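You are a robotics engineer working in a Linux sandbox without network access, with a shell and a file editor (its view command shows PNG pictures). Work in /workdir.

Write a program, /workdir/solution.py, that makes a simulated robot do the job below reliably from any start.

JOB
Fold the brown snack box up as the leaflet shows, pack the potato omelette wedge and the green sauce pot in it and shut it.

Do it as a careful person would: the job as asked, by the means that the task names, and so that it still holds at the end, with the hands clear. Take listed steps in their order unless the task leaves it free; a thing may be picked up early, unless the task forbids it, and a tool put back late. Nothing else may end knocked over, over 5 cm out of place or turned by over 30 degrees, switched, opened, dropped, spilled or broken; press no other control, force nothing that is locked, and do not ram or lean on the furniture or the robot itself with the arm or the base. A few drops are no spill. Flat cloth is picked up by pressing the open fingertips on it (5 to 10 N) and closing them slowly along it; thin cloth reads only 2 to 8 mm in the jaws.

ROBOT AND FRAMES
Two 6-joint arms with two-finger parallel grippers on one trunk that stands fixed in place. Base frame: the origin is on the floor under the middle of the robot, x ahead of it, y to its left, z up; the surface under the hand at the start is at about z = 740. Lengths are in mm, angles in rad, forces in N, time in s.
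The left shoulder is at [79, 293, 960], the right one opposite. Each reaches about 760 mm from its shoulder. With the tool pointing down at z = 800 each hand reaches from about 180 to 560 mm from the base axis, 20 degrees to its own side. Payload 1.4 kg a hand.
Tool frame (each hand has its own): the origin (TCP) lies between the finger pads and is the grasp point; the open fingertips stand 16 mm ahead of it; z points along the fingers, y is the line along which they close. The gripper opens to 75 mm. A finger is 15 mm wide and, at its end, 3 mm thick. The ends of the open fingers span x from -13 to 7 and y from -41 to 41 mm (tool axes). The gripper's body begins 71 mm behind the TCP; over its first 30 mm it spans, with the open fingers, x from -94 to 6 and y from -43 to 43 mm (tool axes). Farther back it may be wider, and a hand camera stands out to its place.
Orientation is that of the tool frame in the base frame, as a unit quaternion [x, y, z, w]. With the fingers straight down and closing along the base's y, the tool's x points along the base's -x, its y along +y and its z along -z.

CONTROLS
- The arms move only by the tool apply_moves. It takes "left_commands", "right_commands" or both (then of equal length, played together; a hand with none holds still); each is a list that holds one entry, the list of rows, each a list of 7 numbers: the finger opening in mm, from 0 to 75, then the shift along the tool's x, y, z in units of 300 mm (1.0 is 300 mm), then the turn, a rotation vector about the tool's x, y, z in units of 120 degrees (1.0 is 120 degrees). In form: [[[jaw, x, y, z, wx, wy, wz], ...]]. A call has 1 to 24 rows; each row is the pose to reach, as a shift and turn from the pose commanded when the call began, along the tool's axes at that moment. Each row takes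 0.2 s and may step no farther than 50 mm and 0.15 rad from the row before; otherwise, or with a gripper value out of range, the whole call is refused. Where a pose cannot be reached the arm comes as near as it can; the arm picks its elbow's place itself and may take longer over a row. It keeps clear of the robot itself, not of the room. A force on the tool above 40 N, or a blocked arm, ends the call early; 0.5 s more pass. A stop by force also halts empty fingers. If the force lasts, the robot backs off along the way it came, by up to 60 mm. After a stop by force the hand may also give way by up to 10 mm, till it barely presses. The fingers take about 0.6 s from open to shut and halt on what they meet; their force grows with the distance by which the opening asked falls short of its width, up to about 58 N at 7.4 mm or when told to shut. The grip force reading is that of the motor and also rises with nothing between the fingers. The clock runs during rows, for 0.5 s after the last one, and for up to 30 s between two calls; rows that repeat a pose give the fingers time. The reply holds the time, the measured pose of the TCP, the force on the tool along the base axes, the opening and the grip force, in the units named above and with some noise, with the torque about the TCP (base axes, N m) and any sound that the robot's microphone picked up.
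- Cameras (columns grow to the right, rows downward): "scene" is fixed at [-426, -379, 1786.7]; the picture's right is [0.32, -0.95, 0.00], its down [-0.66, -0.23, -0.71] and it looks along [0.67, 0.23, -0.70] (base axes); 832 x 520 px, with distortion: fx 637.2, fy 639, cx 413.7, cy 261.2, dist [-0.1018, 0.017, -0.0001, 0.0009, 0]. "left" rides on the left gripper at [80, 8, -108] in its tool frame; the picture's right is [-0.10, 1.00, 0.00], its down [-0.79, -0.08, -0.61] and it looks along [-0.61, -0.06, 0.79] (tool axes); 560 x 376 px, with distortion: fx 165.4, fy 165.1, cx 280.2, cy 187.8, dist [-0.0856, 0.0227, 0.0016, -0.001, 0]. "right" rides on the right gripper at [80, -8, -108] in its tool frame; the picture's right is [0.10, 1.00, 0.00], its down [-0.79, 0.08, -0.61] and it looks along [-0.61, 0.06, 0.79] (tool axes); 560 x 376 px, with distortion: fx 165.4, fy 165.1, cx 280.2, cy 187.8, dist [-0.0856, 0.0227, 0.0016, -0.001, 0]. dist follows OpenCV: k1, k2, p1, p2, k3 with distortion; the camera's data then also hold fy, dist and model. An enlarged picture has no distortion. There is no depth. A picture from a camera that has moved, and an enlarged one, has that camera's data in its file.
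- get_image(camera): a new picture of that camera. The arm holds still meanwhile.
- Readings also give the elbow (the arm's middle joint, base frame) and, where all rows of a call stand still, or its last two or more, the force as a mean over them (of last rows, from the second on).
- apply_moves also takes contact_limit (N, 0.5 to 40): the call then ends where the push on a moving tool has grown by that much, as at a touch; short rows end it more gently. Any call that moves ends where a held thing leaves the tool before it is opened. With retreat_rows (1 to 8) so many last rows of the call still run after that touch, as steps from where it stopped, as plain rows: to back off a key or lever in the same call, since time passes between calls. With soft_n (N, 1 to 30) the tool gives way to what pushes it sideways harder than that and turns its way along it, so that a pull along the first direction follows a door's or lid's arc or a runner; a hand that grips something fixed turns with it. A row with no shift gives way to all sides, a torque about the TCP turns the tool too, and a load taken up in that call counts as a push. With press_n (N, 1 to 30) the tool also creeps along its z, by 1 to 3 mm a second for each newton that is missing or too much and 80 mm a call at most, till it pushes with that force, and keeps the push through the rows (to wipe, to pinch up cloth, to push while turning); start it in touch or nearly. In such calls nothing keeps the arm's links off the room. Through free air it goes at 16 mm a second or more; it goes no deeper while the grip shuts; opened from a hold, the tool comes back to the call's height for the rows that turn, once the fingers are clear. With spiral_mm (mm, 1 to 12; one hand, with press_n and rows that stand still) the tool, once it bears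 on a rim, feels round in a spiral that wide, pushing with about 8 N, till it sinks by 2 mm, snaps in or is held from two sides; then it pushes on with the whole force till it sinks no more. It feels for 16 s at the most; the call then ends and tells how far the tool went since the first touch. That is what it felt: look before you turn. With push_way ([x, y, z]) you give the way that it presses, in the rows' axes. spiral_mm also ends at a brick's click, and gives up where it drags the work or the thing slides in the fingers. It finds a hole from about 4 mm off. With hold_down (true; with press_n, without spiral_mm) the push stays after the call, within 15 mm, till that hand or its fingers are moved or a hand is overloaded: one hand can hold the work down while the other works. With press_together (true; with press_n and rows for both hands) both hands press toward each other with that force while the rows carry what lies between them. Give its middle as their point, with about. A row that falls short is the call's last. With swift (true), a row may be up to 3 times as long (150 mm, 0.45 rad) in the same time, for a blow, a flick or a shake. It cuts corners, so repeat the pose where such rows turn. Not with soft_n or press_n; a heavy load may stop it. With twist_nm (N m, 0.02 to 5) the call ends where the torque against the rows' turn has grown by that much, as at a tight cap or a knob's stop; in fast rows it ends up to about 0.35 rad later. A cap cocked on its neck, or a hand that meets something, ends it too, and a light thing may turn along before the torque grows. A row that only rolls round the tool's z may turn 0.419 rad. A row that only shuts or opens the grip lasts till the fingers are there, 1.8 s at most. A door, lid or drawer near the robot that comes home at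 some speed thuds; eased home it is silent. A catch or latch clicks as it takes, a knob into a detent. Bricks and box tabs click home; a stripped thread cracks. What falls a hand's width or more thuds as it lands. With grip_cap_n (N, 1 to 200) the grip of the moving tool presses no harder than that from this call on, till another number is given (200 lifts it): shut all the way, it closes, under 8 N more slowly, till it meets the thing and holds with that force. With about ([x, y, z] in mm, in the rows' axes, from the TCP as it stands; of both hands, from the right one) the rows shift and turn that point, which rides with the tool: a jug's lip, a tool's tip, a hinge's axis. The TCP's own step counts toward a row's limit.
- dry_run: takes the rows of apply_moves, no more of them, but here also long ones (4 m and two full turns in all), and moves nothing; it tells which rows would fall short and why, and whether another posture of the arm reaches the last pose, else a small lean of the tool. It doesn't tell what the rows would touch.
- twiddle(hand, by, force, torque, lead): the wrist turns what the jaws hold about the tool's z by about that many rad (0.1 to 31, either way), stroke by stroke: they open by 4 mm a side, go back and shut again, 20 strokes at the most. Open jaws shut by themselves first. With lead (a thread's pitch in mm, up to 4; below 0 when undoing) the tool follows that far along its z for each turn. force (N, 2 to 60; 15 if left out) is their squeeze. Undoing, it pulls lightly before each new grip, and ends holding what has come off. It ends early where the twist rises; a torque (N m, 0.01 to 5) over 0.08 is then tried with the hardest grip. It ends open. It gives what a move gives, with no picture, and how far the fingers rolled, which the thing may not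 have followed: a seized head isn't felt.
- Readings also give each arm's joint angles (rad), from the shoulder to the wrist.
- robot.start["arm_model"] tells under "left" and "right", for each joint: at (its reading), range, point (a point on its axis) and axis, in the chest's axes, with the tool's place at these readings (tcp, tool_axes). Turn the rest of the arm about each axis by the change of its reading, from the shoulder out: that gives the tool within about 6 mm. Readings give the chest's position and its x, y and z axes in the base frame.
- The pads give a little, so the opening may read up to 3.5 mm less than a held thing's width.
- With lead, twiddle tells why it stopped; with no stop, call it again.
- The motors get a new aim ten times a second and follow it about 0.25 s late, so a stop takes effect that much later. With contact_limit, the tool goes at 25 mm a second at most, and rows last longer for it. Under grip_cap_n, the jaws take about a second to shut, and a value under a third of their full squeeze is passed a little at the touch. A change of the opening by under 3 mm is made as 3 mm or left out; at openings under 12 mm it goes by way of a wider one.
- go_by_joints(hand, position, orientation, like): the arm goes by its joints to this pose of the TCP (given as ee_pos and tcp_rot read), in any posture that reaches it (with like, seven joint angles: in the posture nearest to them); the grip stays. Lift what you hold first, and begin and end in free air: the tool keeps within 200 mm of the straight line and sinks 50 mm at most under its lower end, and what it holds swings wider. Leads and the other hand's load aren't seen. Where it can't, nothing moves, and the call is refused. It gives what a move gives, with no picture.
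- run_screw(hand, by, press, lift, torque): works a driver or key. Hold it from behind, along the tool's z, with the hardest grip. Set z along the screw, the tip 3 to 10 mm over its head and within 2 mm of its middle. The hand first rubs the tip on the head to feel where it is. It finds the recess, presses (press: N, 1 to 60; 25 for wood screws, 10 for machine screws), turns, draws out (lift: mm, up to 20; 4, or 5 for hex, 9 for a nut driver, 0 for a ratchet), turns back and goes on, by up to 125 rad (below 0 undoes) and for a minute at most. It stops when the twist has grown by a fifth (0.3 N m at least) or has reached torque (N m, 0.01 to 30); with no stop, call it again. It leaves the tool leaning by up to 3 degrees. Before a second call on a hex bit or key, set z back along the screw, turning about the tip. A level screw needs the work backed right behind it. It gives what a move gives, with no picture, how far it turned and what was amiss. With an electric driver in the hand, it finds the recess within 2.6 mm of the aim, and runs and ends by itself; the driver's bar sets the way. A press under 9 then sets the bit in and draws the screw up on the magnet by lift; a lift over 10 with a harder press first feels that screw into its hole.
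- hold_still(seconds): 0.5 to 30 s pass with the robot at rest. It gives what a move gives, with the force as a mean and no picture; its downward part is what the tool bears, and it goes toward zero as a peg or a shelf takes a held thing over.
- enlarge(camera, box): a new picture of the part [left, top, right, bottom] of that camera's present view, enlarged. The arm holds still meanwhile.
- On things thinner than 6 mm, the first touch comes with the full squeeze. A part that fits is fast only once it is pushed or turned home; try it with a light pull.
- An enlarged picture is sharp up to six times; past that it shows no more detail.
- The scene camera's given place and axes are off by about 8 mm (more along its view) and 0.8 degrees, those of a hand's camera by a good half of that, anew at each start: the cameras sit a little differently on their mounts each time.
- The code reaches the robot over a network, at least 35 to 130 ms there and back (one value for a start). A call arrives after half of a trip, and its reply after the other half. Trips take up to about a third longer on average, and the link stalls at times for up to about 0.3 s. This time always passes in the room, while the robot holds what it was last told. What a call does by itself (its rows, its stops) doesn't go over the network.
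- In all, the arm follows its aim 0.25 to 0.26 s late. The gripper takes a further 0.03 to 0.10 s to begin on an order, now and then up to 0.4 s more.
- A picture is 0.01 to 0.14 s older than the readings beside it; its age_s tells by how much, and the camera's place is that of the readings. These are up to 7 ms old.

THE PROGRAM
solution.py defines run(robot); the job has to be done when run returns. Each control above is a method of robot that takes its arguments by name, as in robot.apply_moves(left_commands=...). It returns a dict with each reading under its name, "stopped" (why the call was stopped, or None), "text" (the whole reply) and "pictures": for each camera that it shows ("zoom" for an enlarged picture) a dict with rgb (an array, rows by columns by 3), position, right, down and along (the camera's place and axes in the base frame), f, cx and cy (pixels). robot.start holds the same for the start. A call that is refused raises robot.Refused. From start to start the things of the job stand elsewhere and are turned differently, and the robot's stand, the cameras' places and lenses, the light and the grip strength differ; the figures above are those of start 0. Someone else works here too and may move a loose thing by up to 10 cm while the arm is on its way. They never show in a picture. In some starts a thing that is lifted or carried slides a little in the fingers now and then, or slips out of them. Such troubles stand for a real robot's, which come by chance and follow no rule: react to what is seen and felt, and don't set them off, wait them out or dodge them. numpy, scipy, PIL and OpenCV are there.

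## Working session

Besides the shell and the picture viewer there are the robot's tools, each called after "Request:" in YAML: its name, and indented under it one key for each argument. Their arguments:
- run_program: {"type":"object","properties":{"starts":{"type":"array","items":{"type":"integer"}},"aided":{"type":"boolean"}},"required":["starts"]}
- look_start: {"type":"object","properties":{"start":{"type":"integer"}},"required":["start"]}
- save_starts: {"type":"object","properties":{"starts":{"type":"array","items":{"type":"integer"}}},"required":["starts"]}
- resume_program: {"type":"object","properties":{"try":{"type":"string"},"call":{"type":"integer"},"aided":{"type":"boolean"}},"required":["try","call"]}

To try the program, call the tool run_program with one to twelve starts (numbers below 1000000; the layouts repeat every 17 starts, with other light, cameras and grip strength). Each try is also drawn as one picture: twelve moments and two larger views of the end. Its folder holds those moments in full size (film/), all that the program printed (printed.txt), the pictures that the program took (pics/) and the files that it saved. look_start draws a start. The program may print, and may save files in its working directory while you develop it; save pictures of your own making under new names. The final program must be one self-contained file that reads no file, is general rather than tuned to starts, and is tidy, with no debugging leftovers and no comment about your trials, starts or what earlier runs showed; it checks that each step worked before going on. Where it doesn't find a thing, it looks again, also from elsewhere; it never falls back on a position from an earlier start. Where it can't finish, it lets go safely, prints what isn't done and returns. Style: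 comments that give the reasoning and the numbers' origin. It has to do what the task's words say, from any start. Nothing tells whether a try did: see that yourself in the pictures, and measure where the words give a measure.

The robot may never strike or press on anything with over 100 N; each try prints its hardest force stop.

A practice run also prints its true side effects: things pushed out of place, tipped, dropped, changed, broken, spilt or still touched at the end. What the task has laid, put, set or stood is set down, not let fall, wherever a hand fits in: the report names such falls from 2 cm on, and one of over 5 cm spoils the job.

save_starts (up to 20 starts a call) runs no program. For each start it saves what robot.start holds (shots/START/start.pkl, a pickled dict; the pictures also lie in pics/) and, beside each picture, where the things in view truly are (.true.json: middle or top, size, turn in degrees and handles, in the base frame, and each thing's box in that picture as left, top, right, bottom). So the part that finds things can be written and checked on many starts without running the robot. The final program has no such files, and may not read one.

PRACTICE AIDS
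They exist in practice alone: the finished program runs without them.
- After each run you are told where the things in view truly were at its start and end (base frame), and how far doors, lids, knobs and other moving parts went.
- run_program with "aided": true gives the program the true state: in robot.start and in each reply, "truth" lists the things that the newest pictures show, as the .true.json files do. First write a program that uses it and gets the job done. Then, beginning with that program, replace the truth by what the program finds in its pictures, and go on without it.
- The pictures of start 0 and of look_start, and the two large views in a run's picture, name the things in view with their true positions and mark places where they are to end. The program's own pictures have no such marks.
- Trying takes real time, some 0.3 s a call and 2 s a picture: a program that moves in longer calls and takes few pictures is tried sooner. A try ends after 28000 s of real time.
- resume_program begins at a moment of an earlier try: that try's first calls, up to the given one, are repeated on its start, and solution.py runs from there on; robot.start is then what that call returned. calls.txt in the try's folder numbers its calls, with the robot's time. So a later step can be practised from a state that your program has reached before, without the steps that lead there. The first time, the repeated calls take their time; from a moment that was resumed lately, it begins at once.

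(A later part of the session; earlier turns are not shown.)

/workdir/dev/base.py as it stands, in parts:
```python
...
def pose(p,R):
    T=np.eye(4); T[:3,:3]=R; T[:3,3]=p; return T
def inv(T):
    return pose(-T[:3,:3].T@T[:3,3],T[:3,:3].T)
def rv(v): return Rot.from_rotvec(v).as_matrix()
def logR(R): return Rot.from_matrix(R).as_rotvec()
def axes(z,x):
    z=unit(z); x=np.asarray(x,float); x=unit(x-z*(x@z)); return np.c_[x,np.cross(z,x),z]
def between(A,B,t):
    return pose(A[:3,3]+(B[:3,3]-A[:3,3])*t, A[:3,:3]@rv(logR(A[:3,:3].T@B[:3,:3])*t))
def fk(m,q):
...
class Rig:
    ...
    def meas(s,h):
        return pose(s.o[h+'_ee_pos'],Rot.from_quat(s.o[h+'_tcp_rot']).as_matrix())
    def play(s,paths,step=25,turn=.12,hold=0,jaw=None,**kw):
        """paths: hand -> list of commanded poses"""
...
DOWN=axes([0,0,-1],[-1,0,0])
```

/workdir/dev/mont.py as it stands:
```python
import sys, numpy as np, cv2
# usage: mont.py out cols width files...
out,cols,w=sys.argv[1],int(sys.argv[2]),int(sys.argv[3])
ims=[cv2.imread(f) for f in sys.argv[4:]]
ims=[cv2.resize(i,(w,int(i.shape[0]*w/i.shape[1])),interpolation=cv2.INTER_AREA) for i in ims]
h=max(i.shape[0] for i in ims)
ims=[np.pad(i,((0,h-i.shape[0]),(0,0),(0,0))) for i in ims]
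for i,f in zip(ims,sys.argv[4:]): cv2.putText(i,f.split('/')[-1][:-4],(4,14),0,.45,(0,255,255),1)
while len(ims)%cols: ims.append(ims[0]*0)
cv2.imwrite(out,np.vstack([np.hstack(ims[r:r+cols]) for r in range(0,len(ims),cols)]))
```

View /workdir/pics/m.png

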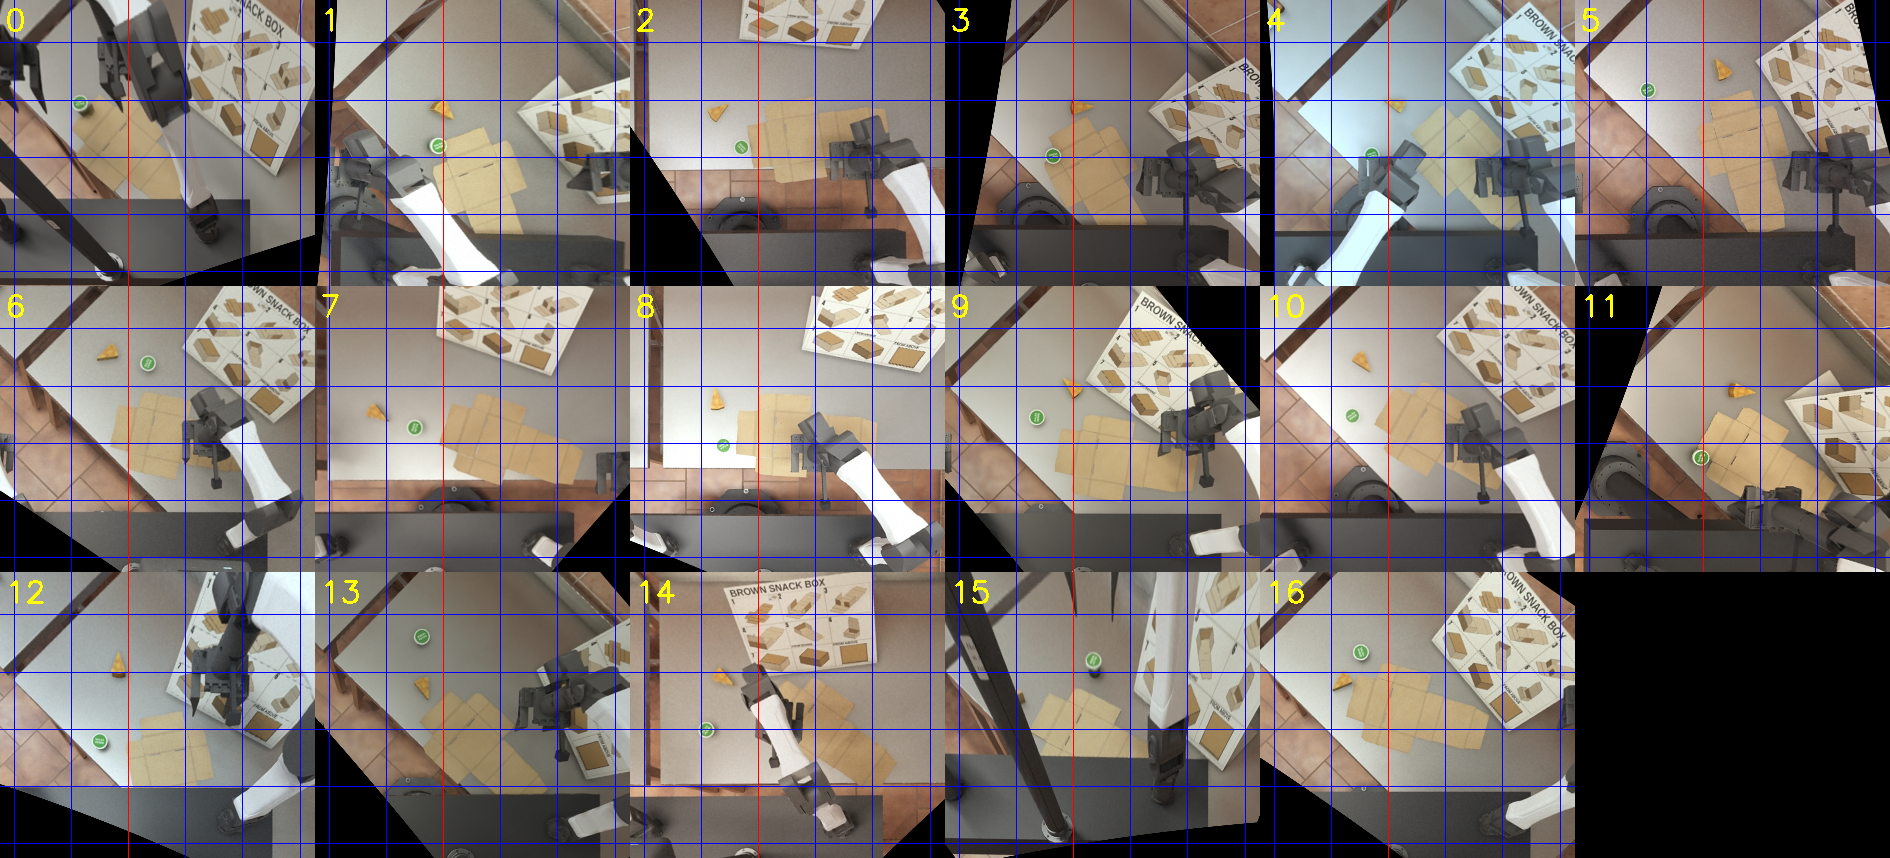

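```bash
cd /workdir/dev; cat >> base.py <<'E'
def truth(o): return {t['name'].replace('brown snack box ','').replace('brown snack ',''):t for t in o.get('truth',[])}
def angs(o):
    T=truth(o); b=T.get('box',{})
    return ' '.join(f"{''.join(w[0] for w in n.split())}={t['now']:.0f}" for n,t in sorted(T.items()) if 'now' in t)+f" box {b.get('centre')} {b.get('yaw')} t{b.get('tilt')}"
def boxT(o):
    b=truth(o)['box']; return pose([*b['centre'][:2],740],rv([0,0,np.radians(b['yaw']-180)]))
TIP=np.array([0,0,16.])
def at(p,R): return pose(np.asarray(p,float)-R@TIP,R)
def tip(T): return T[:3,3]+T[:3,:3]@TIP
E
cat > e2.py <<'E'
def run(robot):
    g=Rig(robot); B=boxT(robot.start); Rb=B[:3,:3]
    # box frame: x to the far (left) wall, y to the front
    def P(p,z,x): return B@at(p,axes(z,x))
    def rep(h,tag):
        M=inv(B)@g.meas(h); C=inv(B)@g.cmd[h]
        print(tag,h,'tip',tip(M),'cmd',tip(C),'rot',np.degrees(logR(M[:3,:3]@C[:3,:3].T)),'F',g.o[h+'_ft_force'],angs(g.o))
    g.play({'right':[pose([330,-200,950],DOWN)],'left':[pose([330,200,950],DOWN)]},hold=2,jaw={'left':0,'right':0})
    zr,xr=[0,.6,-1],[-1,0,0]
    g.play({'right':[P([30,-20,40],zr,xr)]},hold=1)
    robot.get_image(camera='scene')
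    for z in [10,5,0,-5,-10,-15,-20,-25,-30]:
        g.play({'right':[P([30,-20,z],zr,xr)]},hold=1); rep('right',z)
    robot.get_image(camera='right')
    zl,xl=[.4,-.2,-1],[0,-1,0]
    g.play({'left':[P([-165,20,120],zl,xl),P([-165,20,40],zl,xl)]},hold=1); rep('left','above')
    robot.get_image(camera='left')
    for z in [10,5,0,-5,-10,-15]:
        g.play({'left':[P([-165,20,z],zl,xl)]},hold=1); rep('left',z)
    robot.get_image(camera='left')
    for x in [-155,-150,-145,-140,-135,-130]:
        g.play({'left':[P([x,20,-15],zl,xl)]},hold=1); rep('left',x)
    robot.enlarge(camera='left',box=[220,130,340,210])
    for z in [-10,-5,0,5,10,15,20,30]:
        g.play({'left':[P([-130,20,z],zl,xl)]},hold=1); rep('left',z)
    robot.get_image(camera='left');robot.get_image(camera='scene')
    for x in [-115,-100,-90,-80]:
        g.play({'left':[P([x,20,35],zl,xl)]},hold=1); rep('left',x)
    robot.get_image(camera='left');robot.get_image(camera='scene')
    g.play({'left':[P([-160,20,35],zl,xl)]},hold=1); rep('left','back')
    for i in range(3):
        g.o=robot.hold_still(seconds=5); rep('left','wait')
    robot.get_image(camera='left');robot.get_image(camera='scene')
    pickle.dump(g.log,open('log.pkl','wb'))
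E
cat base.py e2.py > ../solution.py
```

```text
(no output)
```

Request:
run_program:
  starts: [16]
  aided: true

```text
start 16: the program ran to its end; ended at 62 s after 51 calls; force stops 5, the hardest at 47 N; side effects: snack box is still touched; picture: runs/004_start16/film.png
truly, at the start (base frame, mm): brown snack box middle [454.0, -51.0, 741.0], turned 165.0 degrees; potato omelette wedge middle [543.0, 170.0, 752.0], turned -49.0 degrees; brown snack box inside top [454.0, -53.0, 742.0], turned 165.0 degrees; green sauce pot middle [644.0, 100.0, 752.0], turned -161.0 degrees; brown snack box lid flap middle [383.0, -310.0, 741.0], turned to 0.0 degrees (shut 90.0, open 0.0); leaflet middle [599.0, -357.0, 873.0], turned -139.0 degrees; brown snack box lid middle [406.0, -228.0, 741.0], turned to -0.0 degrees (shut 90.0, open 0.0); brown snack box back wall middle [429.0, -141.0, 741.0], turned to -0.0 degrees (shut 90.0, open 0.0)
truly, at the end (base frame, mm): brown snack box middle [458.0, -45.0, 741.0], turned 165.0 degrees; potato omelette wedge middle [543.0, 170.0, 752.0], turned -49.0 degrees; brown snack box inside top [457.0, -46.0, 742.0], turned 165.0 degrees; green sauce pot middle [644.0, 100.0, 752.0], turned -161.0 degrees; brown snack box right side wall middle [350.0, -16.0, 741.0], turned to 0.0 degrees (shut 90.0, open 0.0); brown snack box back wall middle [433.0, -135.0, 741.0], turned to -0.0 degrees (shut 90.0, open 0.0); brown snack box left side wall middle [566.0, -75.0, 741.0], turned to 0.0 degrees (shut 90.0, open 0.0); brown snack box right ear middle [373.0, 70.0, 741.0], turned to 0.0 degrees (shut 90.0, open 0.0); brown snack box front wall middle [482.0, 45.0, 741.0], turned to -0.0 degrees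 (shut 90.0, open 0.0); brown snack box left ear middle [589.0, 11.0, 741.0], turned to 0.0 degrees (shut 90.0, open 0.0); brown snack box lid middle [410.0, -221.0, 741.0], turned to 0.0 degrees (shut 90.0, open 0.0); brown snack box wall top middle [491.0, 77.0, 741.0], turned to 0.0 degrees (shut 90.0, open 0.0); brown snack box inner wall middle [500.0, 109.0, 741.0], turned to -0.0 degrees (shut 90.0, open 0.0); brown snack box lid flap middle [387.0, -304.0, 741.0], turned to 0.0 degrees (shut 90.0, open 0.0); leaflet middle [599.0, -357.0, 873.0], turned -139.0 degrees
truly, parts that move: brown snack box lid flap turns from 90 (shut) to 0 (open) degrees: 0 at the start, 0 to 0 on the way, 0 at the end; brown snack box lid turns from 90 (shut) to 0 (open) degrees: -0 at the start, -0 to -0 on the way, 0 at the end; brown snack box back wall turns from 90 (shut) to 0 (open) degrees: -0 at the start, -0 to -0 on the way, -0 at the end; brown snack box right ear turns from 90 (shut) to 0 (open) degrees: -0 at the start, -0 to -0 on the way, 0 at the end; brown snack box right side wall turns from 90 (shut) to 0 (open) degrees: -0 at the start, -0 to -0 on the way, 0 at the end; brown snack box inner wall turns from 90 (shut) to 0 (open) degrees: -0 at the start, -0 to -0 on the way, -0 at the end; brown snack box wall top turns from 90 (shut) to 0 (open) degrees: -0 at the start, -0 to -0 on the way, 0 at the end; brown snack box front wall turns from 90 (shut) to 0 (open) degrees: -0 at the start, -0 to -0 on the way, -0 at the end
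sw=0 wt=-0 box [458.0, -45.0, 741.0] 165.0 t0
5 left tip [-158.1   19.7    4.3] cmd [-130.   20.    5.] rot [-1.5  4.9 -2.2] F [-9.5, 9.6, 13.4] bw=-0 fw=0 iw=-0 le=0 lsw=0 l=0 lf=0 re=0 rsw=0 wt=-0 box [458.0, -45.0, 741.0] 165.0 t0
10 left tip [-141.8   21.1    9.3] cmd [-130.   20.   10.] rot [ 0.3  0.9 -1.1] F [-2.8, 2.6, 2.3] bw=-0 fw=0 iw=-0 le=0 lsw=0 l=-0 lf=0 re=0 rsw=0 wt=-0 box [458.0, -45.0, 741.0] 165.0 t0
15 left tip [-131.2   21.4   13.9] cmd [-130.   20.   15.] rot [ 0.5 -1.1 -0.3] F [-0.2, 1.9, -1.3] bw=0 fw=0 iw=-0 le=0 lsw=0 l=-0 lf=0 re=0 rsw=0 wt=-0 box [458.0, -45.0, 741.0] 165.0 t0
20 left tip [-133.    22.2   13.3] cmd [-130.   20.   20.] rot [ 0.7 -0.7 -0.4] F [-0.6, -0.3, -2.4] bw=0 fw=0 iw=-0 le=0 lsw=0 l=-0 lf=0 re=0 rsw=0 wt=-0 box [458.0, -45.0, 741.0] 165.0 t0
30 left tip [-133.4   22.8   24.4] cmd [-130.   20.   30.] rot [ 0.8 -0.6 -0.2] F [-0.4, 0.8, -2.9] bw=-0 fw=0 iw=-0 le=0 lsw=0 l=-0 lf=0 re=0 rsw=0 wt=-0 box [458.0, -45.0, 741.0] 165.0 t0
-115 left tip [-115.3   19.    36.4] cmd [-115.   20.   35.] rot [ 0.2 -1.6  0.3] F [-2.3, 1.1, 0.7] bw=-0 fw=0 iw=-0 le=0 lsw=0 l=-0 lf=0 re=0 rsw=0 wt=0 box [458.0, -45.0, 741.0] 165.0 t0
-100 left tip [-98.8  20.8  37.1] cmd [-100.   20.   35.] rot [ 0.5 -1.9  0.6] F [-3.3, 2.5, 1.2] bw=-0 fw=0 iw=-0 le=0 lsw=0 l=-0 lf=0 re=0 rsw=0 wt=0 box [458.0, -45.0, 741.0] 165.0 t0
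-90 left tip [-88.3  21.4  37. ] cmd [-90.  20.  35.] rot [ 0.6 -1.8  0.6] F [-4.3, 3.0, 2.4] bw=-0 fw=-0 iw=-0 le=0 lsw=0 l=-0 lf=0 re=0 rsw=0 wt=0 box [458.0, -45.0, 741.0] 165.0 t0
-80 left tip [-78.3  21.1  38.3] cmd [-80.  20.  35.] rot [ 0.6 -2.   0.7] F [-3.6, 2.3, 1.9] bw=-0 fw=-0 iw=-0 le=0 lsw=0 l=0 lf=0 re=0 rsw=0 wt=0 box [458.0, -45.0, 741.0] 165.0 t0
back left tip [-158.8   21.6   31.4] cmd [-160.   20.   35.] rot [ 0.9 -0.7 -0. ] F [3.3, -1.9, -3.2] bw=-0 fw=-0 iw=-0 le=0 lsw=0 l=0 lf=0 re=0 rsw=0 wt=0 box [458.0, -45.0, 741.0] 165.0 t0
wait left tip [-159.1   21.6   31.4] cmd [-160.   20.   35.] rot [ 0.9 -0.7 -0. ] F [2.9, -1.5, -2.4] bw=-0 fw=-0 iw=-0 le=0 lsw=0 l=0 lf=0 re=0 rsw=0 wt=0 box [458.0, -45.0, 741.0] 165.0 t0
wait left tip [-159.5   21.7   31.4] cmd [-160.   20.   35.] rot [ 0.9 -0.7 -0. ] F [2.4, -1.4, -1.8] bw=-0 fw=-0 iw=-0 le=0 lsw=0 l=0 lf=0 re=0 rsw=0 wt=0 box [458.0, -45.0, 741.0] 165.0 t0
wait left tip [-159.7   21.7   31.4] cmd [-160.   20.   35.] rot [ 0.9 -0.7 -0. ] F [2.9, -1.9, -1.5] bw=-0 fw=-0 iw=-0 le=0 lsw=0 l=0 lf=0 re=0 rsw=0 wt=0 box [458.0, -45.0, 741.0] 165.0 t0
```

```bash
cd /workdir/runs/004_start16; cut -c1-130 printed.txt | head -48; ls pics | grep png
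```

```text
10 right tip [ 32.9 -19.1  16.9] cmd [ 30. -20.  10.] rot [-0.3 -1.1  0.2] F [1.0, -0.1, 1.9] bw=-0 fw=-0 iw=-0 le=-0 lsw=-0 l=-0 
5 right tip [ 32.4 -18.8  10.6] cmd [ 30. -20.   5.] rot [-0.3 -0.9  0.1] F [0.6, -0.4, 1.8] bw=-0 fw=-0 iw=-0 le=-0 lsw=-0 l=-0 l
0 right tip [ 32.7 -18.8   6.5] cmd [ 30. -20.  -0.] rot [-0.3 -1.   0.2] F [-0.6, 0.0, 2.5] bw=0 fw=0 iw=-0 le=0 lsw=0 l=-0 lf=0 
-5 right tip [ 33.2 -18.2   6.5] cmd [ 30. -20.  -5.] rot [ 0.  -1.   0.2] F [-2.3, -0.7, 4.3] bw=0 fw=0 iw=-0 le=0 lsw=0 l=-0 lf=
-10 right tip [ 33.2 -17.    6.2] cmd [ 30. -20. -10.] rot [ 0.5 -0.8  0.3] F [-1.7, -2.4, 5.7] bw=0 fw=0 iw=0 le=0 lsw=0 l=-0 lf=
-15 right tip [ 32.6 -16.7   5.5] cmd [ 30. -20. -15.] rot [ 1.4 -0.3  0.3] F [-5.2, -2.2, 7.7] bw=0 fw=-0 iw=0 le=0 lsw=0 l=-0 lf
-20 right tip [ 33.  -15.2   5.3] cmd [ 30. -20. -20.] rot [ 2.  -0.3  0.3] F [-3.9, -1.8, 8.6] bw=0 fw=0 iw=0 le=0 lsw=0 l=-0 lf=
-25 right tip [ 33.5 -14.7   5. ] cmd [ 30. -20. -25.] rot [ 2.7 -0.1  0.3] F [-5.6, -4.4, 10.1] bw=0 fw=0 iw=0 le=0 lsw=0 l=-0 lf
-30 right tip [ 34.1 -12.9   4.5] cmd [ 30. -20. -30.] rot [3.4 0.2 0.3] F [-4.7, -3.8, 12.2] bw=0 fw=0 iw=0 le=0 lsw=0 l=-0 lf=0 
above left tip [-163.6   18.    45. ] cmd [-165.   20.   40.] rot [-0.4 -0.2 -0.4] F [1.6, 0.2, 2.6] bw=0 fw=0 iw=-0 le=0 lsw=0 l=
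10 left tip [-163.9   17.6   13.9] cmd [-165.   20.   10.] rot [-0.4 -0.2 -0.3] F [0.9, 0.5, 3.2] bw=0 fw=0 iw=-0 le=0 lsw=0 l=-0 
5 left tip [-164.5   18.3    7.7] cmd [-165.   20.    5.] rot [-0.3 -0.  -0.4] F [1.4, 0.1, 1.5] bw=0 fw=0 iw=-0 le=0 lsw=0 l=-0 l
0 left tip [-164.7   18.6    4.8] cmd [-165.   20.    0.] rot [-0.3 -0.  -0.2] F [-1.7, 1.4, 4.6] bw=0 fw=0 iw=-0 le=0 lsw=0 l=-0 
-5 left tip [-164.7   18.6    4.3] cmd [-165.   20.   -5.] rot [-0.3 -0.3 -0.3] F [-4.4, 5.6, 12.6] bw=0 fw=0 iw=-0 le=0 lsw=0 l=-
-10 left tip [-164.8   18.4    4.1] cmd [-165.   20.  -10.] rot [-0.5 -0.5 -0.3] F [-5.6, 8.2, 19.3] bw=0 fw=0 iw=-0 le=0 lsw=0 l=
-15 left tip [-164.8   18.4    3.7] cmd [-165.   20.  -15.] rot [-0.9 -0.2 -0.3] F [-7.7, 10.8, 26.1] bw=0 fw=0 iw=-0 le=0 lsw=0 l
-155 left tip [-164.6   18.7    3.5] cmd [-155.   20.  -15.] rot [-1.8  1.1 -0.7] F [-12.7, 16.5, 30.3] bw=0 fw=0 iw=-0 le=0 lsw=0
STOP stopped in row 2 (left hand): the force on the tool passed its limit at 40 N (the readings are from after the stop); the comm
-150 left tip [-160.7   18.     6.6] cmd [-160.7   18.     6.6] rot [0. 0. 0.] F [1.4, 0.9, 1.0] bw=0 fw=0 iw=-0 le=0 lsw=0 l=-0 l
STOP stopped in row 3 (left hand): the force on the tool passed its limit at 40 N (the readings are from after the stop); the comm
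-145 left tip [-160.5   19.     5.6] cmd [-160.5   19.     5.6] rot [0. 0. 0.] F [0.7, 1.1, 2.9] bw=-0 fw=0 iw=-0 le=0 lsw=0 l=-0 
STOP stopped in row 3 (left hand): the force on the tool passed its limit at 41 N (the readings are from after the stop); the comm
-140 left tip [-160.    19.     5.6] cmd [-160.    19.     5.6] rot [0. 0. 0.] F [1.9, 0.8, 3.1] bw=-0 fw=0 iw=-0 le=0 lsw=0 l=-0 
STOP stopped in row 3 (left hand): the force on the tool passed its limit at 43 N (the readings are from after the stop); the comm
-135 left tip [-160.    19.     5.5] cmd [-160.    19.     5.5] rot [0. 0. 0.] F [1.4, 0.1, 2.8] bw=-0 fw=0 iw=-0 le=0 lsw=0 l=-0 
STOP stopped in row 3 (left hand): the force on the tool passed its limit at 47 N (the readings are from after the stop); the comm
-130 left tip [-160.1   19.2    5. ] cmd [-160.1   19.2    5. ] rot [0. 0. 0.] F [1.0, -0.7, 2.0] bw=-0 fw=0 iw=-0 le=0 lsw=0 l=-0
-10 left tip [-158.4   19.4    3.5] cmd [-130.   20.  -10.] rot [-1.7  4.7 -2.1] F [-14.2, 17.5, 31.0] bw=-0 fw=0 iw=-0 le=0 lsw=0
-5 left tip [-158.4   19.5    3.9] cmd [-130.   20.   -5.] rot [-1.7  4.7 -2.1] F [-12.3, 13.5, 25.4] bw=-0 fw=0 iw=-0 le=0 lsw=0 
0 left tip [-158.3   19.5    3.9] cmd [-130.   20.    0.] rot [-1.7  4.9 -2.2] F [-9.8, 13.5, 19.8] bw=-0 fw=0 iw=-0 le=0 lsw=0 l=
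5 left tip [-158.1   19.7    4.3] cmd [-130.   20.    5.] rot [-1.5  4.9 -2.2] F [-9.5, 9.6, 13.4] bw=-0 fw=0 iw=-0 le=0 lsw=0 l=0
10 left tip [-141.8   21.1    9.3] cmd [-130.   20.   10.] rot [ 0.3  0.9 -1.1] F [-2.8, 2.6, 2.3] bw=-0 fw=0 iw=-0 le=0 lsw=0 l=-
15 left tip [-131.2   21.4   13.9] cmd [-130.   20.   15.] rot [ 0.5 -1.1 -0.3] F [-0.2, 1.9, -1.3] bw=0 fw=0 iw=-0 le=0 lsw=0 l=-
20 left tip [-133.    22.2   13.3] cmd [-130.   20.   20.] rot [ 0.7 -0.7 -0.4] F [-0.6, -0.3, -2.4] bw=0 fw=0 iw=-0 le=0 lsw=0 l=
30 left tip [-133.4   22.8   24.4] cmd [-130.   20.   30.] rot [ 0.8 -0.6 -0.2] F [-0.4, 0.8, -2.9] bw=-0 fw=0 iw=-0 le=0 lsw=0 l=
-115 left tip [-115.3   19.    36.4] cmd [-115.   20.   35.] rot [ 0.2 -1.6  0.3] F [-2.3, 1.1, 0.7] bw=-0 fw=0 iw=-0 le=0 lsw=0 l
-100 left tip [-98.8  20.8  37.1] cmd [-100.   20.   35.] rot [ 0.5 -1.9  0.6] F [-3.3, 2.5, 1.2] bw=-0 fw=0 iw=-0 le=0 lsw=0 l=-0
-90 left tip [-88.3  21.4  37. ] cmd [-90.  20.  35.] rot [ 0.6 -1.8  0.6] F [-4.3, 3.0, 2.4] bw=-0 fw=-0 iw=-0 le=0 lsw=0 l=-0 lf
-80 left tip [-78.3  21.1  38.3] cmd [-80.  20.  35.] rot [ 0.6 -2.   0.7] F [-3.6, 2.3, 1.9] bw=-0 fw=-0 iw=-0 le=0 lsw=0 l=0 lf=
back left tip [-158.8   21.6   31.4] cmd [-160.   20.   35.] rot [ 0.9 -0.7 -0. ] F [3.3, -1.9, -3.2] bw=-0 fw=-0 iw=-0 le=0 lsw=0
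wait left tip [-159.1   21.6   31.4] cmd [-160.   20.   35.] rot [ 0.9 -0.7 -0. ] F [2.9, -1.5, -2.4] bw=-0 fw=-0 iw=-0 le=0 lsw=0
wait left tip [-159.5   21.7   31.4] cmd [-160.   20.   35.] rot [ 0.9 -0.7 -0. ] F [2.4, -1.4, -1.8] bw=-0 fw=-0 iw=-0 le=0 lsw=0
wait left tip [-159.7   21.7   31.4] cmd [-160.   20.   35.] rot [ 0.9 -0.7 -0. ] F [2.9, -1.9, -1.5] bw=-0 fw=-0 iw=-0 le=0 lsw=0
000_left.png
000_right.png
000_scene.png
004_scene.png
015_right.png
018_left.png
026_left.png
034_zoom.png
044_left.png
045_scene.png
050_left.png
051_scene.png
059_left.png
060_scene.png
```

```bash
cd /workdir/dev; grep STOP ../runs/004_start16/printed.txt | head -1; cat >> base.py <<'E'
J6=[0,1,3,4,5,6]
def jac(m,q,pt=None):
    T,P,A=fk(m,q); p=T[:3,3] if pt is None else pt
    return np.array([np.r_[np.cross(A[i],p-P[i]),A[i]] for i in J6]).T
def ik(m,T,q,n=30,clip=True):
    q=np.array(q,float); lo,hi=np.array(m['range']).T
    for _ in range(n):
        F,P,A=fk(m,q); e=np.r_[T[:3,3]-F[:3,3],200*logR(T[:3,:3]@F[:3,:3].T)]
        if np.linalg.norm(e)<.01: break
        J=np.array([np.r_[np.cross(A[i],F[:3,3]-P[i]),200*A[i]] for i in J6]).T
        d=np.linalg.solve(J.T@J+25*np.eye(6),J.T@e); q[J6]+=d*min(1,.5/abs(d).max())
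        if clip: q=np.clip(q,lo,hi)
    return q,np.linalg.norm(e)
E
cat > id1.py <<'E'
from base import *
np.set_printoptions(precision=2)
M=pickle.load(open('../shots/16/start.pkl','rb'))['arm_model']
for run in ['003_start16','004_start16']:
  L=pickle.load(open(f'../runs/{run}/log.pkl','rb'))
  for h in ['right','left']:
    D=[];Tq=[];E=[]
    for l in L:
        o=l['o']
        if o['stopped']: break
        q=np.array(o[h+'_joint angles']); m=M[h]
        Tm=pose(o[h+'_ee_pos'],Rot.from_quat(o[h+'_tcp_rot']).as_matrix())
        E.append(fk(m,q)[0][:3,3]-Tm[:3,3])
        qm,_=ik(m,Tm,q); qc,e=ik(m,l['cmd'][h],q)
        J=jac(m,q); F=np.array(o.get(h+'_mean force',o[h+'_ft_force']))
        tau=-(J[:3].T@F/1000+J[3:].T@np.array(o[h+'_moment']))
        D.append((qc-qm)[J6]);Tq.append(tau)
    D=np.array(D);Tq=np.array(Tq)
    print(run,h,'fk err',np.abs(E).max(0))
    k=(D*Tq).sum(0)/(D*D).sum(0); print(' K',k,'res',(Tq-D*k).std(0))
    if (run,h) in [('003_start16','right'),('004_start16','left')]:
        for d,t in zip(D,Tq): print('   ',d*1000,t)
E
python3 id1.py
```

```text
STOP stopped in row 2 (left hand): the force on the tool passed its limit at 40 N (the readings are from after the stop); the commanded pose is now the measured one
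003_start16 right fk err [0.72 0.49 0.7 ]
 K [ 19.44 -21.93  70.91 -62.65  -0.91  13.72] res [0.2  0.55 1.   0.79 0.13 0.08]
    [-0.36 -0.14  0.2  -0.07 -0.   -0.36] [-0.07  0.05 -0.02 -0.06  0.03 -0.  ]
    [14.33  7.84 -4.52 -0.26  3.26 20.32] [-0.01 -0.51 -1.79 -1.2  -0.08  0.11]
    [ 4.17 11.06 12.35 -9.57  4.05  6.15] [ 0.08  0.56  0.4  -0.16  0.    0.06]
    [-1.93 11.71  8.8  -5.34  1.46  0.06] [ 0.1   0.59  1.08  0.46 -0.04  0.06]
    [ 0.52  2.31 -0.73  5.94  3.91  2.49] [ 0.29 -0.28 -0.44 -0.16 -0.19  0.1 ]
    [ -0.15  -5.44 -10.93   6.84   3.03   1.86] [ 0.08 -0.49 -0.89 -0.36 -0.08  0.08]
    [  0.58 -12.36  -8.36   4.86   2.93   2.6 ] [ 0.05 -0.96 -0.99 -0.08 -0.03  0.06]
    [  0.33 -10.1   -9.64   8.3    3.63   2.35] [ 0.1  -0.62 -0.48  0.12 -0.08  0.04]
    [-0.49 -1.64  0.13 -1.69  3.11  1.52] [ 0.11  0.02  0.49  0.37 -0.05  0.04]
    [ 0.22  5.83  4.19 -2.49  3.9   2.21] [ 0.13  0.22  0.39  0.11 -0.02  0.  ]
    [ 0.06 13.18  4.59 -4.52  2.09  2.04] [ 0.15  0.76  1.18  0.41  0.02 -0.  ]
    [-1.07 12.69  5.83 -7.17  2.68  0.91] [ 0.24  0.19 -0.63 -0.8  -0.12  0.14]
    [ -3.75  15.6  -19.6   15.24   3.09  -3.76] [-0.15 -0.96 -2.55 -1.63  0.07  0.05]
    [ -3.08  12.89 -17.29  13.71   3.66  -5.09] [-0.48 -0.62 -1.79 -1.2   0.24 -0.04]
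    [-2.71 -1.78  1.69  6.94  2.23 -2.73] [-0.41  0.48  1.14  0.76  0.22 -0.02]
    [ -0.63 -13.73   2.22  -0.59   1.29   1.38] [ 0.19  0.62  1.73  1.14 -0.06 -0.02]
    [ 1.6  -8.7  -1.84  0.91  2.69  3.61] [ 0.07  0.74  2.03  1.32  0.03 -0.02]
    [ 2.7  -8.41 -0.31  1.01  2.18  4.71] [ 0.49  0.47  2.31  1.74 -0.22  0.03]
    [  4.11  17.59 -19.18  10.24   5.02   6.09] [ 0.2  -0.94 -2.85 -1.94 -0.18  0.25]
    [  1.77  16.21 -17.25  11.58   4.1    5.75] [ 0.3  -0.75 -1.52 -0.84 -0.17  0.19]
    [-5.5   6.91 -3.59  5.37  4.93 -5.52] [-0.09  0.08  0.15  0.09  0.1  -0.02]
    [-6.05  0.18  5.58  2.89  5.03 -6.08] [-0.41  0.09  0.66  0.53  0.31 -0.14]
    [-5.59 -4.69  5.51  0.69  3.7  -5.6 ] [ 0.06  0.88  1.65  0.91  0.11 -0.13]
    [ -5.23 -11.02   8.07  -3.76   4.79  -5.21] [ 0.06  0.66  2.04  1.4   0.08 -0.14]
    [  0.57  29.63 -42.22  24.17   6.74   4.53] [-0.19 -1.11 -2.65 -1.94 -0.02  0.29]
    [  0.01  30.27 -42.53  25.52   5.64   3.98] [-0.03 -0.67 -1.8  -1.36 -0.03  0.17]
    [ -0.44  19.55 -30.33  15.74   3.92   5.55] [-0.04 -0.48 -1.32 -1.01 -0.05  0.16]
003_start16 left fk err [0.34 0.41 0.62]
 K [ 25.01 -47.38 182.01  69.68   4.82   9.19] res [0.37 0.23 0.35 0.67 0.14 0.1 ]
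004_start16 right fk err [0.79 0.55 0.49]
 K [53.71 57.67 69.77 23.41 16.51 15.46] res [0.36 0.48 0.47 0.41 0.19 0.04]
004_start16 left fk err [0.72 0.48 0.6 ]
 K [ 46.8   66.1  111.54  12.85  12.07  13.35] res [0.22 0.85 0.4  0.66 0.15 0.06]
    [  2.67  12.51 -11.2   -8.34   4.3    6.68] [ 0.14 -0.59 -1.89 -1.25 -0.15  0.13]
    [ 2.56 11.71 -9.83 -8.91  4.3   6.57] [ 0.07 -0.57 -1.62 -1.03 -0.06  0.11]
    [  2.94  13.91 -12.15  -6.29   5.61   6.95] [ 0.16 -0.41 -1.56 -1.13 -0.18  0.14]
    [  3.03  13.55 -11.71  -6.37   5.61   7.04] [-0.1  -0.34 -1.43 -1.03  0.02  0.12]
    [  3.03  13.59 -11.36  -6.76   5.61   7.04] [ 0.13 -0.59 -1.65 -1.03 -0.11  0.12]
    [  2.83  13.11 -10.78  -6.86   5.61   6.84] [ 0.05 -0.46 -1.45 -0.96 -0.07  0.14]
    [  2.92  12.75 -10.34  -6.94   5.61   6.93] [ 0.18 -0.44 -1.53 -1.06 -0.13  0.14]
    [  2.66  12.65 -10.22  -6.97   5.61   8.67] [-0.16 -0.47 -1.37 -0.86  0.09  0.08]
    [ 2.37 12.58 -9.73 -7.38  5.61  8.38] [ 0.06 -0.34 -1.19 -0.82 -0.06  0.12]
    [ 2.94 11.53 -9.25 -6.82  5.6   8.95] [ 0.04 -0.18 -1.27 -1.   -0.05  0.13]
    [ 2.65 11.42 -9.1  -6.85  5.61  8.65] [ 0.33 -0.29 -1.2  -0.87 -0.23  0.14]
    [  1.14  12.5    7.83 -13.51   7.16   5.85] [ 0.43  1.03  1.07  0.47 -0.1  -0.04]
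    [-1.11 10.46  4.14 -7.49  5.96  2.65] [ 0.32  1.09  0.81  0.36  0.   -0.05]
    [ 0.03  7.54  4.31 -8.91  6.1   4.93] [ 0.38  0.61  0.66  0.28 -0.11 -0.05]
    [ -0.01  17.34   2.75 -17.09   5.49   2.17] [-0.15  1.02 -0.04 -0.07  0.12  0.04]
    [ -0.47  36.96  -1.5  -28.05   4.3    3.65] [ 0.16  2.8  -0.36 -0.17  0.21 -0.01]
    [ -1.13  57.06  -5.22 -40.58   4.62   2.97] [ 0.45  4.47 -0.12 -0.04  0.17 -0.01]
    [  3.29  76.15  -5.09 -60.85  13.59   2.56] [ 0.46  6.09 -0.11 -0.    0.39  0.  ]
    [  4.19  86.4  -30.57 -56.91  40.61   0.07] [ 0.48  6.15 -2.35 -1.06  0.66  0.14]
```

```bash
cd /workdir/dev; cat >> base.py <<'E'
KQ=np.array([80,80,80,10,10,10.]); DQ=np.array([5,11,11,7,4,5.])/1000
class Rig2(Rig):
    def __init__(s,robot):
        Rig.__init__(s,robot); s.m=robot.start.get('arm_model') or MODEL
        s.q={h:np.array(s.o[h+'_joint angles']) for h in s.cmd}; s.sg={h:np.zeros(6) for h in s.cmd}
        s.des=dict(s.cmd); s.F={h:np.zeros(3) for h in s.cmd}
    def go(s,paths,F={},step=20,turn=.1,hold=1,**kw):
        n=len(next(iter(paths.values()))); out={h:[] for h in paths}
        F0=dict(s.F); F1={h:np.array(F.get(h,(0,0,0)),float) for h in paths}
        for i in range(n):
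            k=1
            for h in paths:
                d=inv(s.des[h])@paths[h][i]
                k=max(k,math.ceil(np.linalg.norm(d[:3,3])/step),math.ceil(np.linalg.norm(logR(d[:3,:3]))/turn))
            for h in paths:
                for j in range(k):
                    T=between(s.des[h],paths[h][i],(j+1)/k); q,e=ik(s.m[h],T,s.q[h])
                    if e>2: print('UNREACH',h,T[:3,3],e)
                    s.sg[h]=np.clip(s.sg[h]+(q-s.q[h])[J6]/.002,-1,1); s.q[h]=q
                    qc=q.copy(); qc[J6]+=s.sg[h]*DQ+jac(s.m[h],q,tip(T))[:3].T@F1[h]/1000/KQ
                    out[h].append(fk(s.m[h],qc)[0])
                s.des[h]=paths[h][i]; s.F[h]=F1[h]
        ok=s.play(out,step=45,turn=.14,hold=hold,**kw)
        s.log[-1]['des']=dict(s.des)
        return ok
E
cat > e3.py <<'E'
def run(robot):
    g=Rig2(robot); B=boxT(robot.start); Rb=B[:3,:3]
    def P(p,z,x): return B@at(p,axes(z,x))
    def rep(h,tag):
        M=inv(B)@g.meas(h); C=inv(B)@g.des[h]
        print(tag,h,'tip',tip(M),'des',tip(C),'rot',np.degrees(logR(M[:3,:3]@C[:3,:3].T)),'F',Rb.T@g.o[h+'_ft_force'],angs(g.o))
    g.go({'right':[pose([330,-200,950],DOWN)],'left':[pose([330,200,950],DOWN)]},jaw={'left':75,'right':0})
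    zr,xr=[0,.6,-1],[-1,0,0]
    g.go({'right':[P([40,-30,40],zr,xr)]});rep('right',40)
    robot.get_image(camera='scene')
    g.go({'right':[P([40,-30,5],zr,xr)]});rep('right',5)
    g.go({'right':[P([40,-30,5],zr,xr)]},F={'right':[0,0,-12]});rep('right','press')
    # open left hand, leaning outward: the outer finger's pad is the pusher
    R=axes([.2,0,-1],[0,-1,0]); 
    s=-np.sign(R[0,1]); off=R@[0,s*39,0]
    def Q(x,z): return B@at(np.array([x,30,z])-off,R)
    g.go({'left':[Q(-160,120),Q(-160,30)]}); rep('left','above')
    robot.get_image(camera='left')
    g.go({'left':[Q(-160,4)]}); rep('left','low')
    g.go({'left':[Q(-160,4)]},F={'left':[0,0,-4]}); rep('left','press')
    robot.get_image(camera='left')
    for x in [-155,-150,-145,-140,-135]:
        g.go({'left':[Q(x,4)]},F={'left':Rb@[2,0,-3]}); rep('left',x)
    robot.enlarge(camera='left',box=[160,100,400,260])
    for z in [4,7,10,15,20,30]:
        g.go({'left':[Q(-135,z)]},F={'left':Rb@[2,0,0]}); rep('left',z)
    robot.get_image(camera='left');robot.get_image(camera='scene')
    for x in [-115,-100,-90,-80]:
        g.go({'left':[Q(x,35)]}); rep('left',x)
    robot.get_image(camera='left');robot.get_image(camera='scene')
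    g.go({'left':[Q(-80,90)]}); rep('left','back')
    for i in range(3):
        g.o=robot.hold_still(seconds=5); rep('left','wait')
    robot.get_image(camera='left');robot.get_image(camera='scene')
    pickle.dump(g.log,open('log.pkl','wb'))
E
cat base.py e3.py > ../solution.py
```

```text
(no output)
```

Request:
run_program:
  starts: [16]
  aided: true

```text
start 16: the program ran to its end; ended at 50 s after 36 calls; force stops 0; side effects: snack box is still touched; picture: runs/005_start16/film.png
truly, at the start (base frame, mm): brown snack box middle [454.0, -51.0, 741.0], turned 165.0 degrees; potato omelette wedge middle [543.0, 170.0, 752.0], turned -49.0 degrees; brown snack box inside top [454.0, -53.0, 742.0], turned 165.0 degrees; green sauce pot middle [644.0, 100.0, 752.0], turned -161.0 degrees; brown snack box lid flap middle [383.0, -310.0, 741.0], turned to 0.0 degrees (shut 90.0, open 0.0); leaflet middle [599.0, -357.0, 873.0], turned -139.0 degrees; brown snack box lid middle [406.0, -228.0, 741.0], turned to -0.0 degrees (shut 90.0, open 0.0); brown snack box back wall middle [429.0, -141.0, 741.0], turned to -0.0 degrees (shut 90.0, open 0.0)
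truly, at the end (base frame, mm): brown snack box middle [454.0, -51.0, 741.0], turned 164.0 degrees; potato omelette wedge middle [543.0, 170.0, 752.0], turned -49.0 degrees; brown snack box inside top [454.0, -53.0, 742.0], turned 164.0 degrees; green sauce pot middle [644.0, 100.0, 752.0], turned -161.0 degrees; brown snack box back wall middle [429.0, -141.0, 741.0], turned to 0.0 degrees (shut 90.0, open 0.0); brown snack box left side wall middle [562.0, -81.0, 741.0], turned to 0.0 degrees (shut 90.0, open 0.0); brown snack box right side wall middle [346.0, -21.0, 741.0], turned to 0.0 degrees (shut 90.0, open 0.0); brown snack box front wall middle [479.0, 39.0, 741.0], turned to 0.0 degrees (shut 90.0, open 0.0); brown snack box right ear middle [370.0, 64.0, 741.0], turned to -0.0 degrees (shut 90.0, open 0.0); brown snack box lid middle [405.0, -227.0, 741.0], turned to -0.0 degrees (shut 90.0, open 0.0); brown snack box left ear middle [586.0, 5.0, 741.0], turned to -0.0 degrees (shut 90.0, open 0.0); brown snack box wall top middle [488.0, 71.0, 741.0], turned to -0.0 degrees (shut 90.0, open 0.0); brown snack box inner wall middle [497.0, 102.0, 741.0], turned to -0.0 degrees (shut 90.0, open 0.0); brown snack box lid flap middle [382.0, -309.0, 741.0], turned to 0.0 degrees (shut 90.0, open 0.0); leaflet middle [599.0, -357.0, 873.0], turned -139.0 degrees
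truly, parts that move: brown snack box lid flap turns from 90 (shut) to 0 (open) degrees: 0 at the start, 0 to 0 on the way, 0 at the end; brown snack box lid turns from 90 (shut) to 0 (open) degrees: -0 at the start, -0 to -0 on the way, -0 at the end; brown snack box back wall turns from 90 (shut) to 0 (open) degrees: -0 at the start, -0 to -0 on the way, 0 at the end; brown snack box right ear turns from 90 (shut) to 0 (open) degrees: -0 at the start, -0 to -0 on the way, -0 at the end; brown snack box right side wall turns from 90 (shut) to 0 (open) degrees: -0 at the start, -0 to -0 on the way, 0 at the end; brown snack box inner wall turns from 90 (shut) to 0 (open) degrees: -0 at the start, -0 to -0 on the way, -0 at the end; brown snack box wall top turns from 90 (shut) to 0 (open) degrees: -0 at the start, -0 to -0 on the way, -0 at the end; brown snack box front wall turns from 90 (shut) to 0 (open) degrees: -0 at the start, -0 to -0 on the way, 0 at the end
 lsw=0 l=-0 lf=-0 re=-0 rsw=0 wt=-0 box [454.0, -51.0, 741.0] 164.0 t0
7 left tip [-81.5  26.8  20.6] des [-96.8  30.   14.6] rot [-0.9 -2.7  0.3] F [ 1.6 -1.6 -1.3] bw=0 fw=0 iw=-0 le=0 lsw=0 l=-0 lf=-0 re=-0 rsw=0 wt=-0 box [454.0, -51.0, 741.0] 164.0 t0
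10 left tip [-80.3  26.3  24.6] des [-96.8  30.   17.6] rot [-1.1 -3.1  0.3] F [-1.   0.  -2.6] bw=0 fw=0 iw=-0 le=0 lsw=0 l=-0 lf=-0 re=-0 rsw=0 wt=-0 box [454.0, -51.0, 741.0] 164.0 t0
15 left tip [-80.4  26.5  28.6] des [-96.8  30.   22.6] rot [-1.  -3.   0.3] F [-0.8  0.1 -2.8] bw=0 fw=0 iw=-0 le=0 lsw=0 l=-0 lf=-0 re=-0 rsw=0 wt=-0 box [454.0, -51.0, 741.0] 164.0 t0
20 left tip [-80.6  26.9  34.4] des [-96.8  30.   27.6] rot [-1.1 -3.1  0.3] F [ 0.2  0.1 -2.8] bw=0 fw=0 iw=-0 le=0 lsw=0 l=-0 lf=-0 re=-0 rsw=0 wt=-0 box [454.0, -51.0, 741.0] 164.0 t0
30 left tip [-80.9  27.   44.5] des [-96.8  30.   37.6] rot [-1.  -3.   0.3] F [-0.4 -0.4 -2.3] bw=0 fw=0 iw=-0 le=0 lsw=0 l=-0 lf=0 re=-0 rsw=0 wt=-0 box [454.0, -51.0, 741.0] 164.0 t0
-115 left tip [-77.   30.5  43.6] des [-76.8  30.   42.6] rot [-0.   0.   0.1] F [-6.7  3.   0.5] bw=0 fw=0 iw=-0 le=0 lsw=0 l=-0 lf=0 re=-0 rsw=0 wt=-0 box [454.0, -51.0, 741.0] 164.0 t0
-100 left tip [-62.1  31.   43. ] des [-61.8  30.   42.6] rot [-0.   0.   0.2] F [-5.2  0.8 -0.2] bw=0 fw=0 iw=-0 le=0 lsw=0 l=-0 lf=0 re=-0 rsw=0 wt=-0 box [454.0, -51.0, 741.0] 164.0 t0
-90 left tip [-52.7  30.8  43.4] des [-51.8  30.   42.6] rot [0.1 0.1 0.2] F [-5.1  1.4  1.1] bw=0 fw=0 iw=-0 le=0 lsw=0 l=-0 lf=0 re=-0 rsw=0 wt=-0 box [454.0, -51.0, 741.0] 164.0 t0
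-80 left tip [-41.6  31.8  44.2] des [-41.8  30.   42.6] rot [0.1 0.  0.3] F [-4.7  2.5  0.7] bw=0 fw=0 iw=-0 le=0 lsw=0 l=-0 lf=0 re=-0 rsw=0 wt=-0 box [454.0, -51.0, 741.0] 164.0 t0
back left tip [-40.2  29.3  98.3] des [-41.8  30.   97.6] rot [-0.  -0.1 -0.1] F [-2.6  0.7 -1.8] bw=0 fw=0 iw=-0 le=0 lsw=0 l=-0 lf=0 re=-0 rsw=0 wt=-0 box [454.0, -51.0, 741.0] 164.0 t0
wait left tip [-40.   29.3  98.9] des [-41.8  30.   97.6] rot [-0.  -0.1 -0.1] F [ 1.   0.1 -2.6] bw=0 fw=0 iw=-0 le=0 lsw=0 l=-0 lf=0 re=-0 rsw=0 wt=-0 box [454.0, -51.0, 741.0] 164.0 t0
wait left tip [-39.8  29.1  99.3] des [-41.8  30.   97.6] rot [-0.1 -0.2 -0.1] F [ 1.3 -0.3 -2.2] bw=0 fw=0 iw=-0 le=0 lsw=0 l=-0 lf=0 re=-0 rsw=0 wt=-0 box [454.0, -51.0, 741.0] 164.0 t0
wait left tip [-39.6  29.2  99.4] des [-41.8  30.   97.6] rot [-0.1 -0.2 -0.1] F [ 0.4 -0.4 -2.5] bw=0 fw=0 iw=-0 le=0 lsw=0 l=-0 lf=0 re=-0 rsw=0 wt=-0 box [454.0, -51.0, 741.0] 164.0 t0
```

```bash
cd /workdir/runs/005_start16; cut -c1-110 printed.txt | head -13; cd pics; python3 /workdir/dev/mont.py /workdir/pics/m.png 2 700 $(ls *.png | grep -v '^000' | sed -n '3,6p')
```

```text
40 right tip [ 44.3 -32.3  42.2] des [ 40. -30.  40.] rot [-0.  -0.3 -0.2] F [-4.6 -1.5  1.6] bw=-0 fw=-0 iw=-
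5 right tip [ 40.5 -32.6   6.5] des [ 40. -30.   5.] rot [-0.2  0.1 -0.2] F [1.  0.4 2.3] bw=0 fw=-0 iw=0 le=0
press right tip [ 40.3 -34.2   2.4] des [ 40. -30.   5.] rot [-0.9 -0.1 -0.3] F [-1.1 -0.9 13.4] bw=0 fw=-0 iw
above left tip [-123.3   27.9   36.9] des [-121.8   30.    37.6] rot [-0.1  0.3 -0.4] F [0.9 0.4 1.4] bw=0 fw=
low left tip [-124.9   29.    11.5] des [-121.8   30.    11.6] rot [ 0.1  0.4 -0.3] F [ 0.9 -0.1  1.2] bw=0 fw
press left tip [-127.4   30.3    9. ] des [-121.8   30.    11.6] rot [ 0.3  0.7 -0.4] F [ 1.9 -0.8  6. ] bw=0 
-155 left tip [-114.4   34.7   10.2] des [-116.8   30.    11.6] rot [ 0.2 -0.4  0.5] F [-4.8  2.5  2.5] bw=0 f
-150 left tip [-110.4   33.6   10.3] des [-111.8   30.    11.6] rot [ 0.5 -0.4  0.4] F [-5.1  1.2  2.3] bw=0 f
-145 left tip [-109.5   33.3    9.3] des [-106.8   30.    11.6] rot [0.7 0.5 0.3] F [-5.3  1.5  2.5] bw=0 fw=-
-140 left tip [-108.4   33.3    8.8] des [-101.8   30.    11.6] rot [ 0.6  1.2 -0. ] F [-6.4  2.   3.5] bw=0 f
-135 left tip [-106.9   33.3    8.3] des [-96.8  30.   11.6] rot [ 0.5  1.8 -0.2] F [-5.6  1.4  3.9] bw=0 fw=-
4 left tip [-83.9  26.3  18.4] des [-96.8  30.   11.6] rot [-1.  -2.3  0.1] F [-5.4  1.1  0.6] bw=0 fw=0 iw=-0
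7 left tip [-81.5  26.8  20.6] des [-96.8  30.   14.6] rot [-0.9 -2.7  0.3] F [ 1.6 -1.6 -1.3] bw=0 fw=0 iw=-0
```

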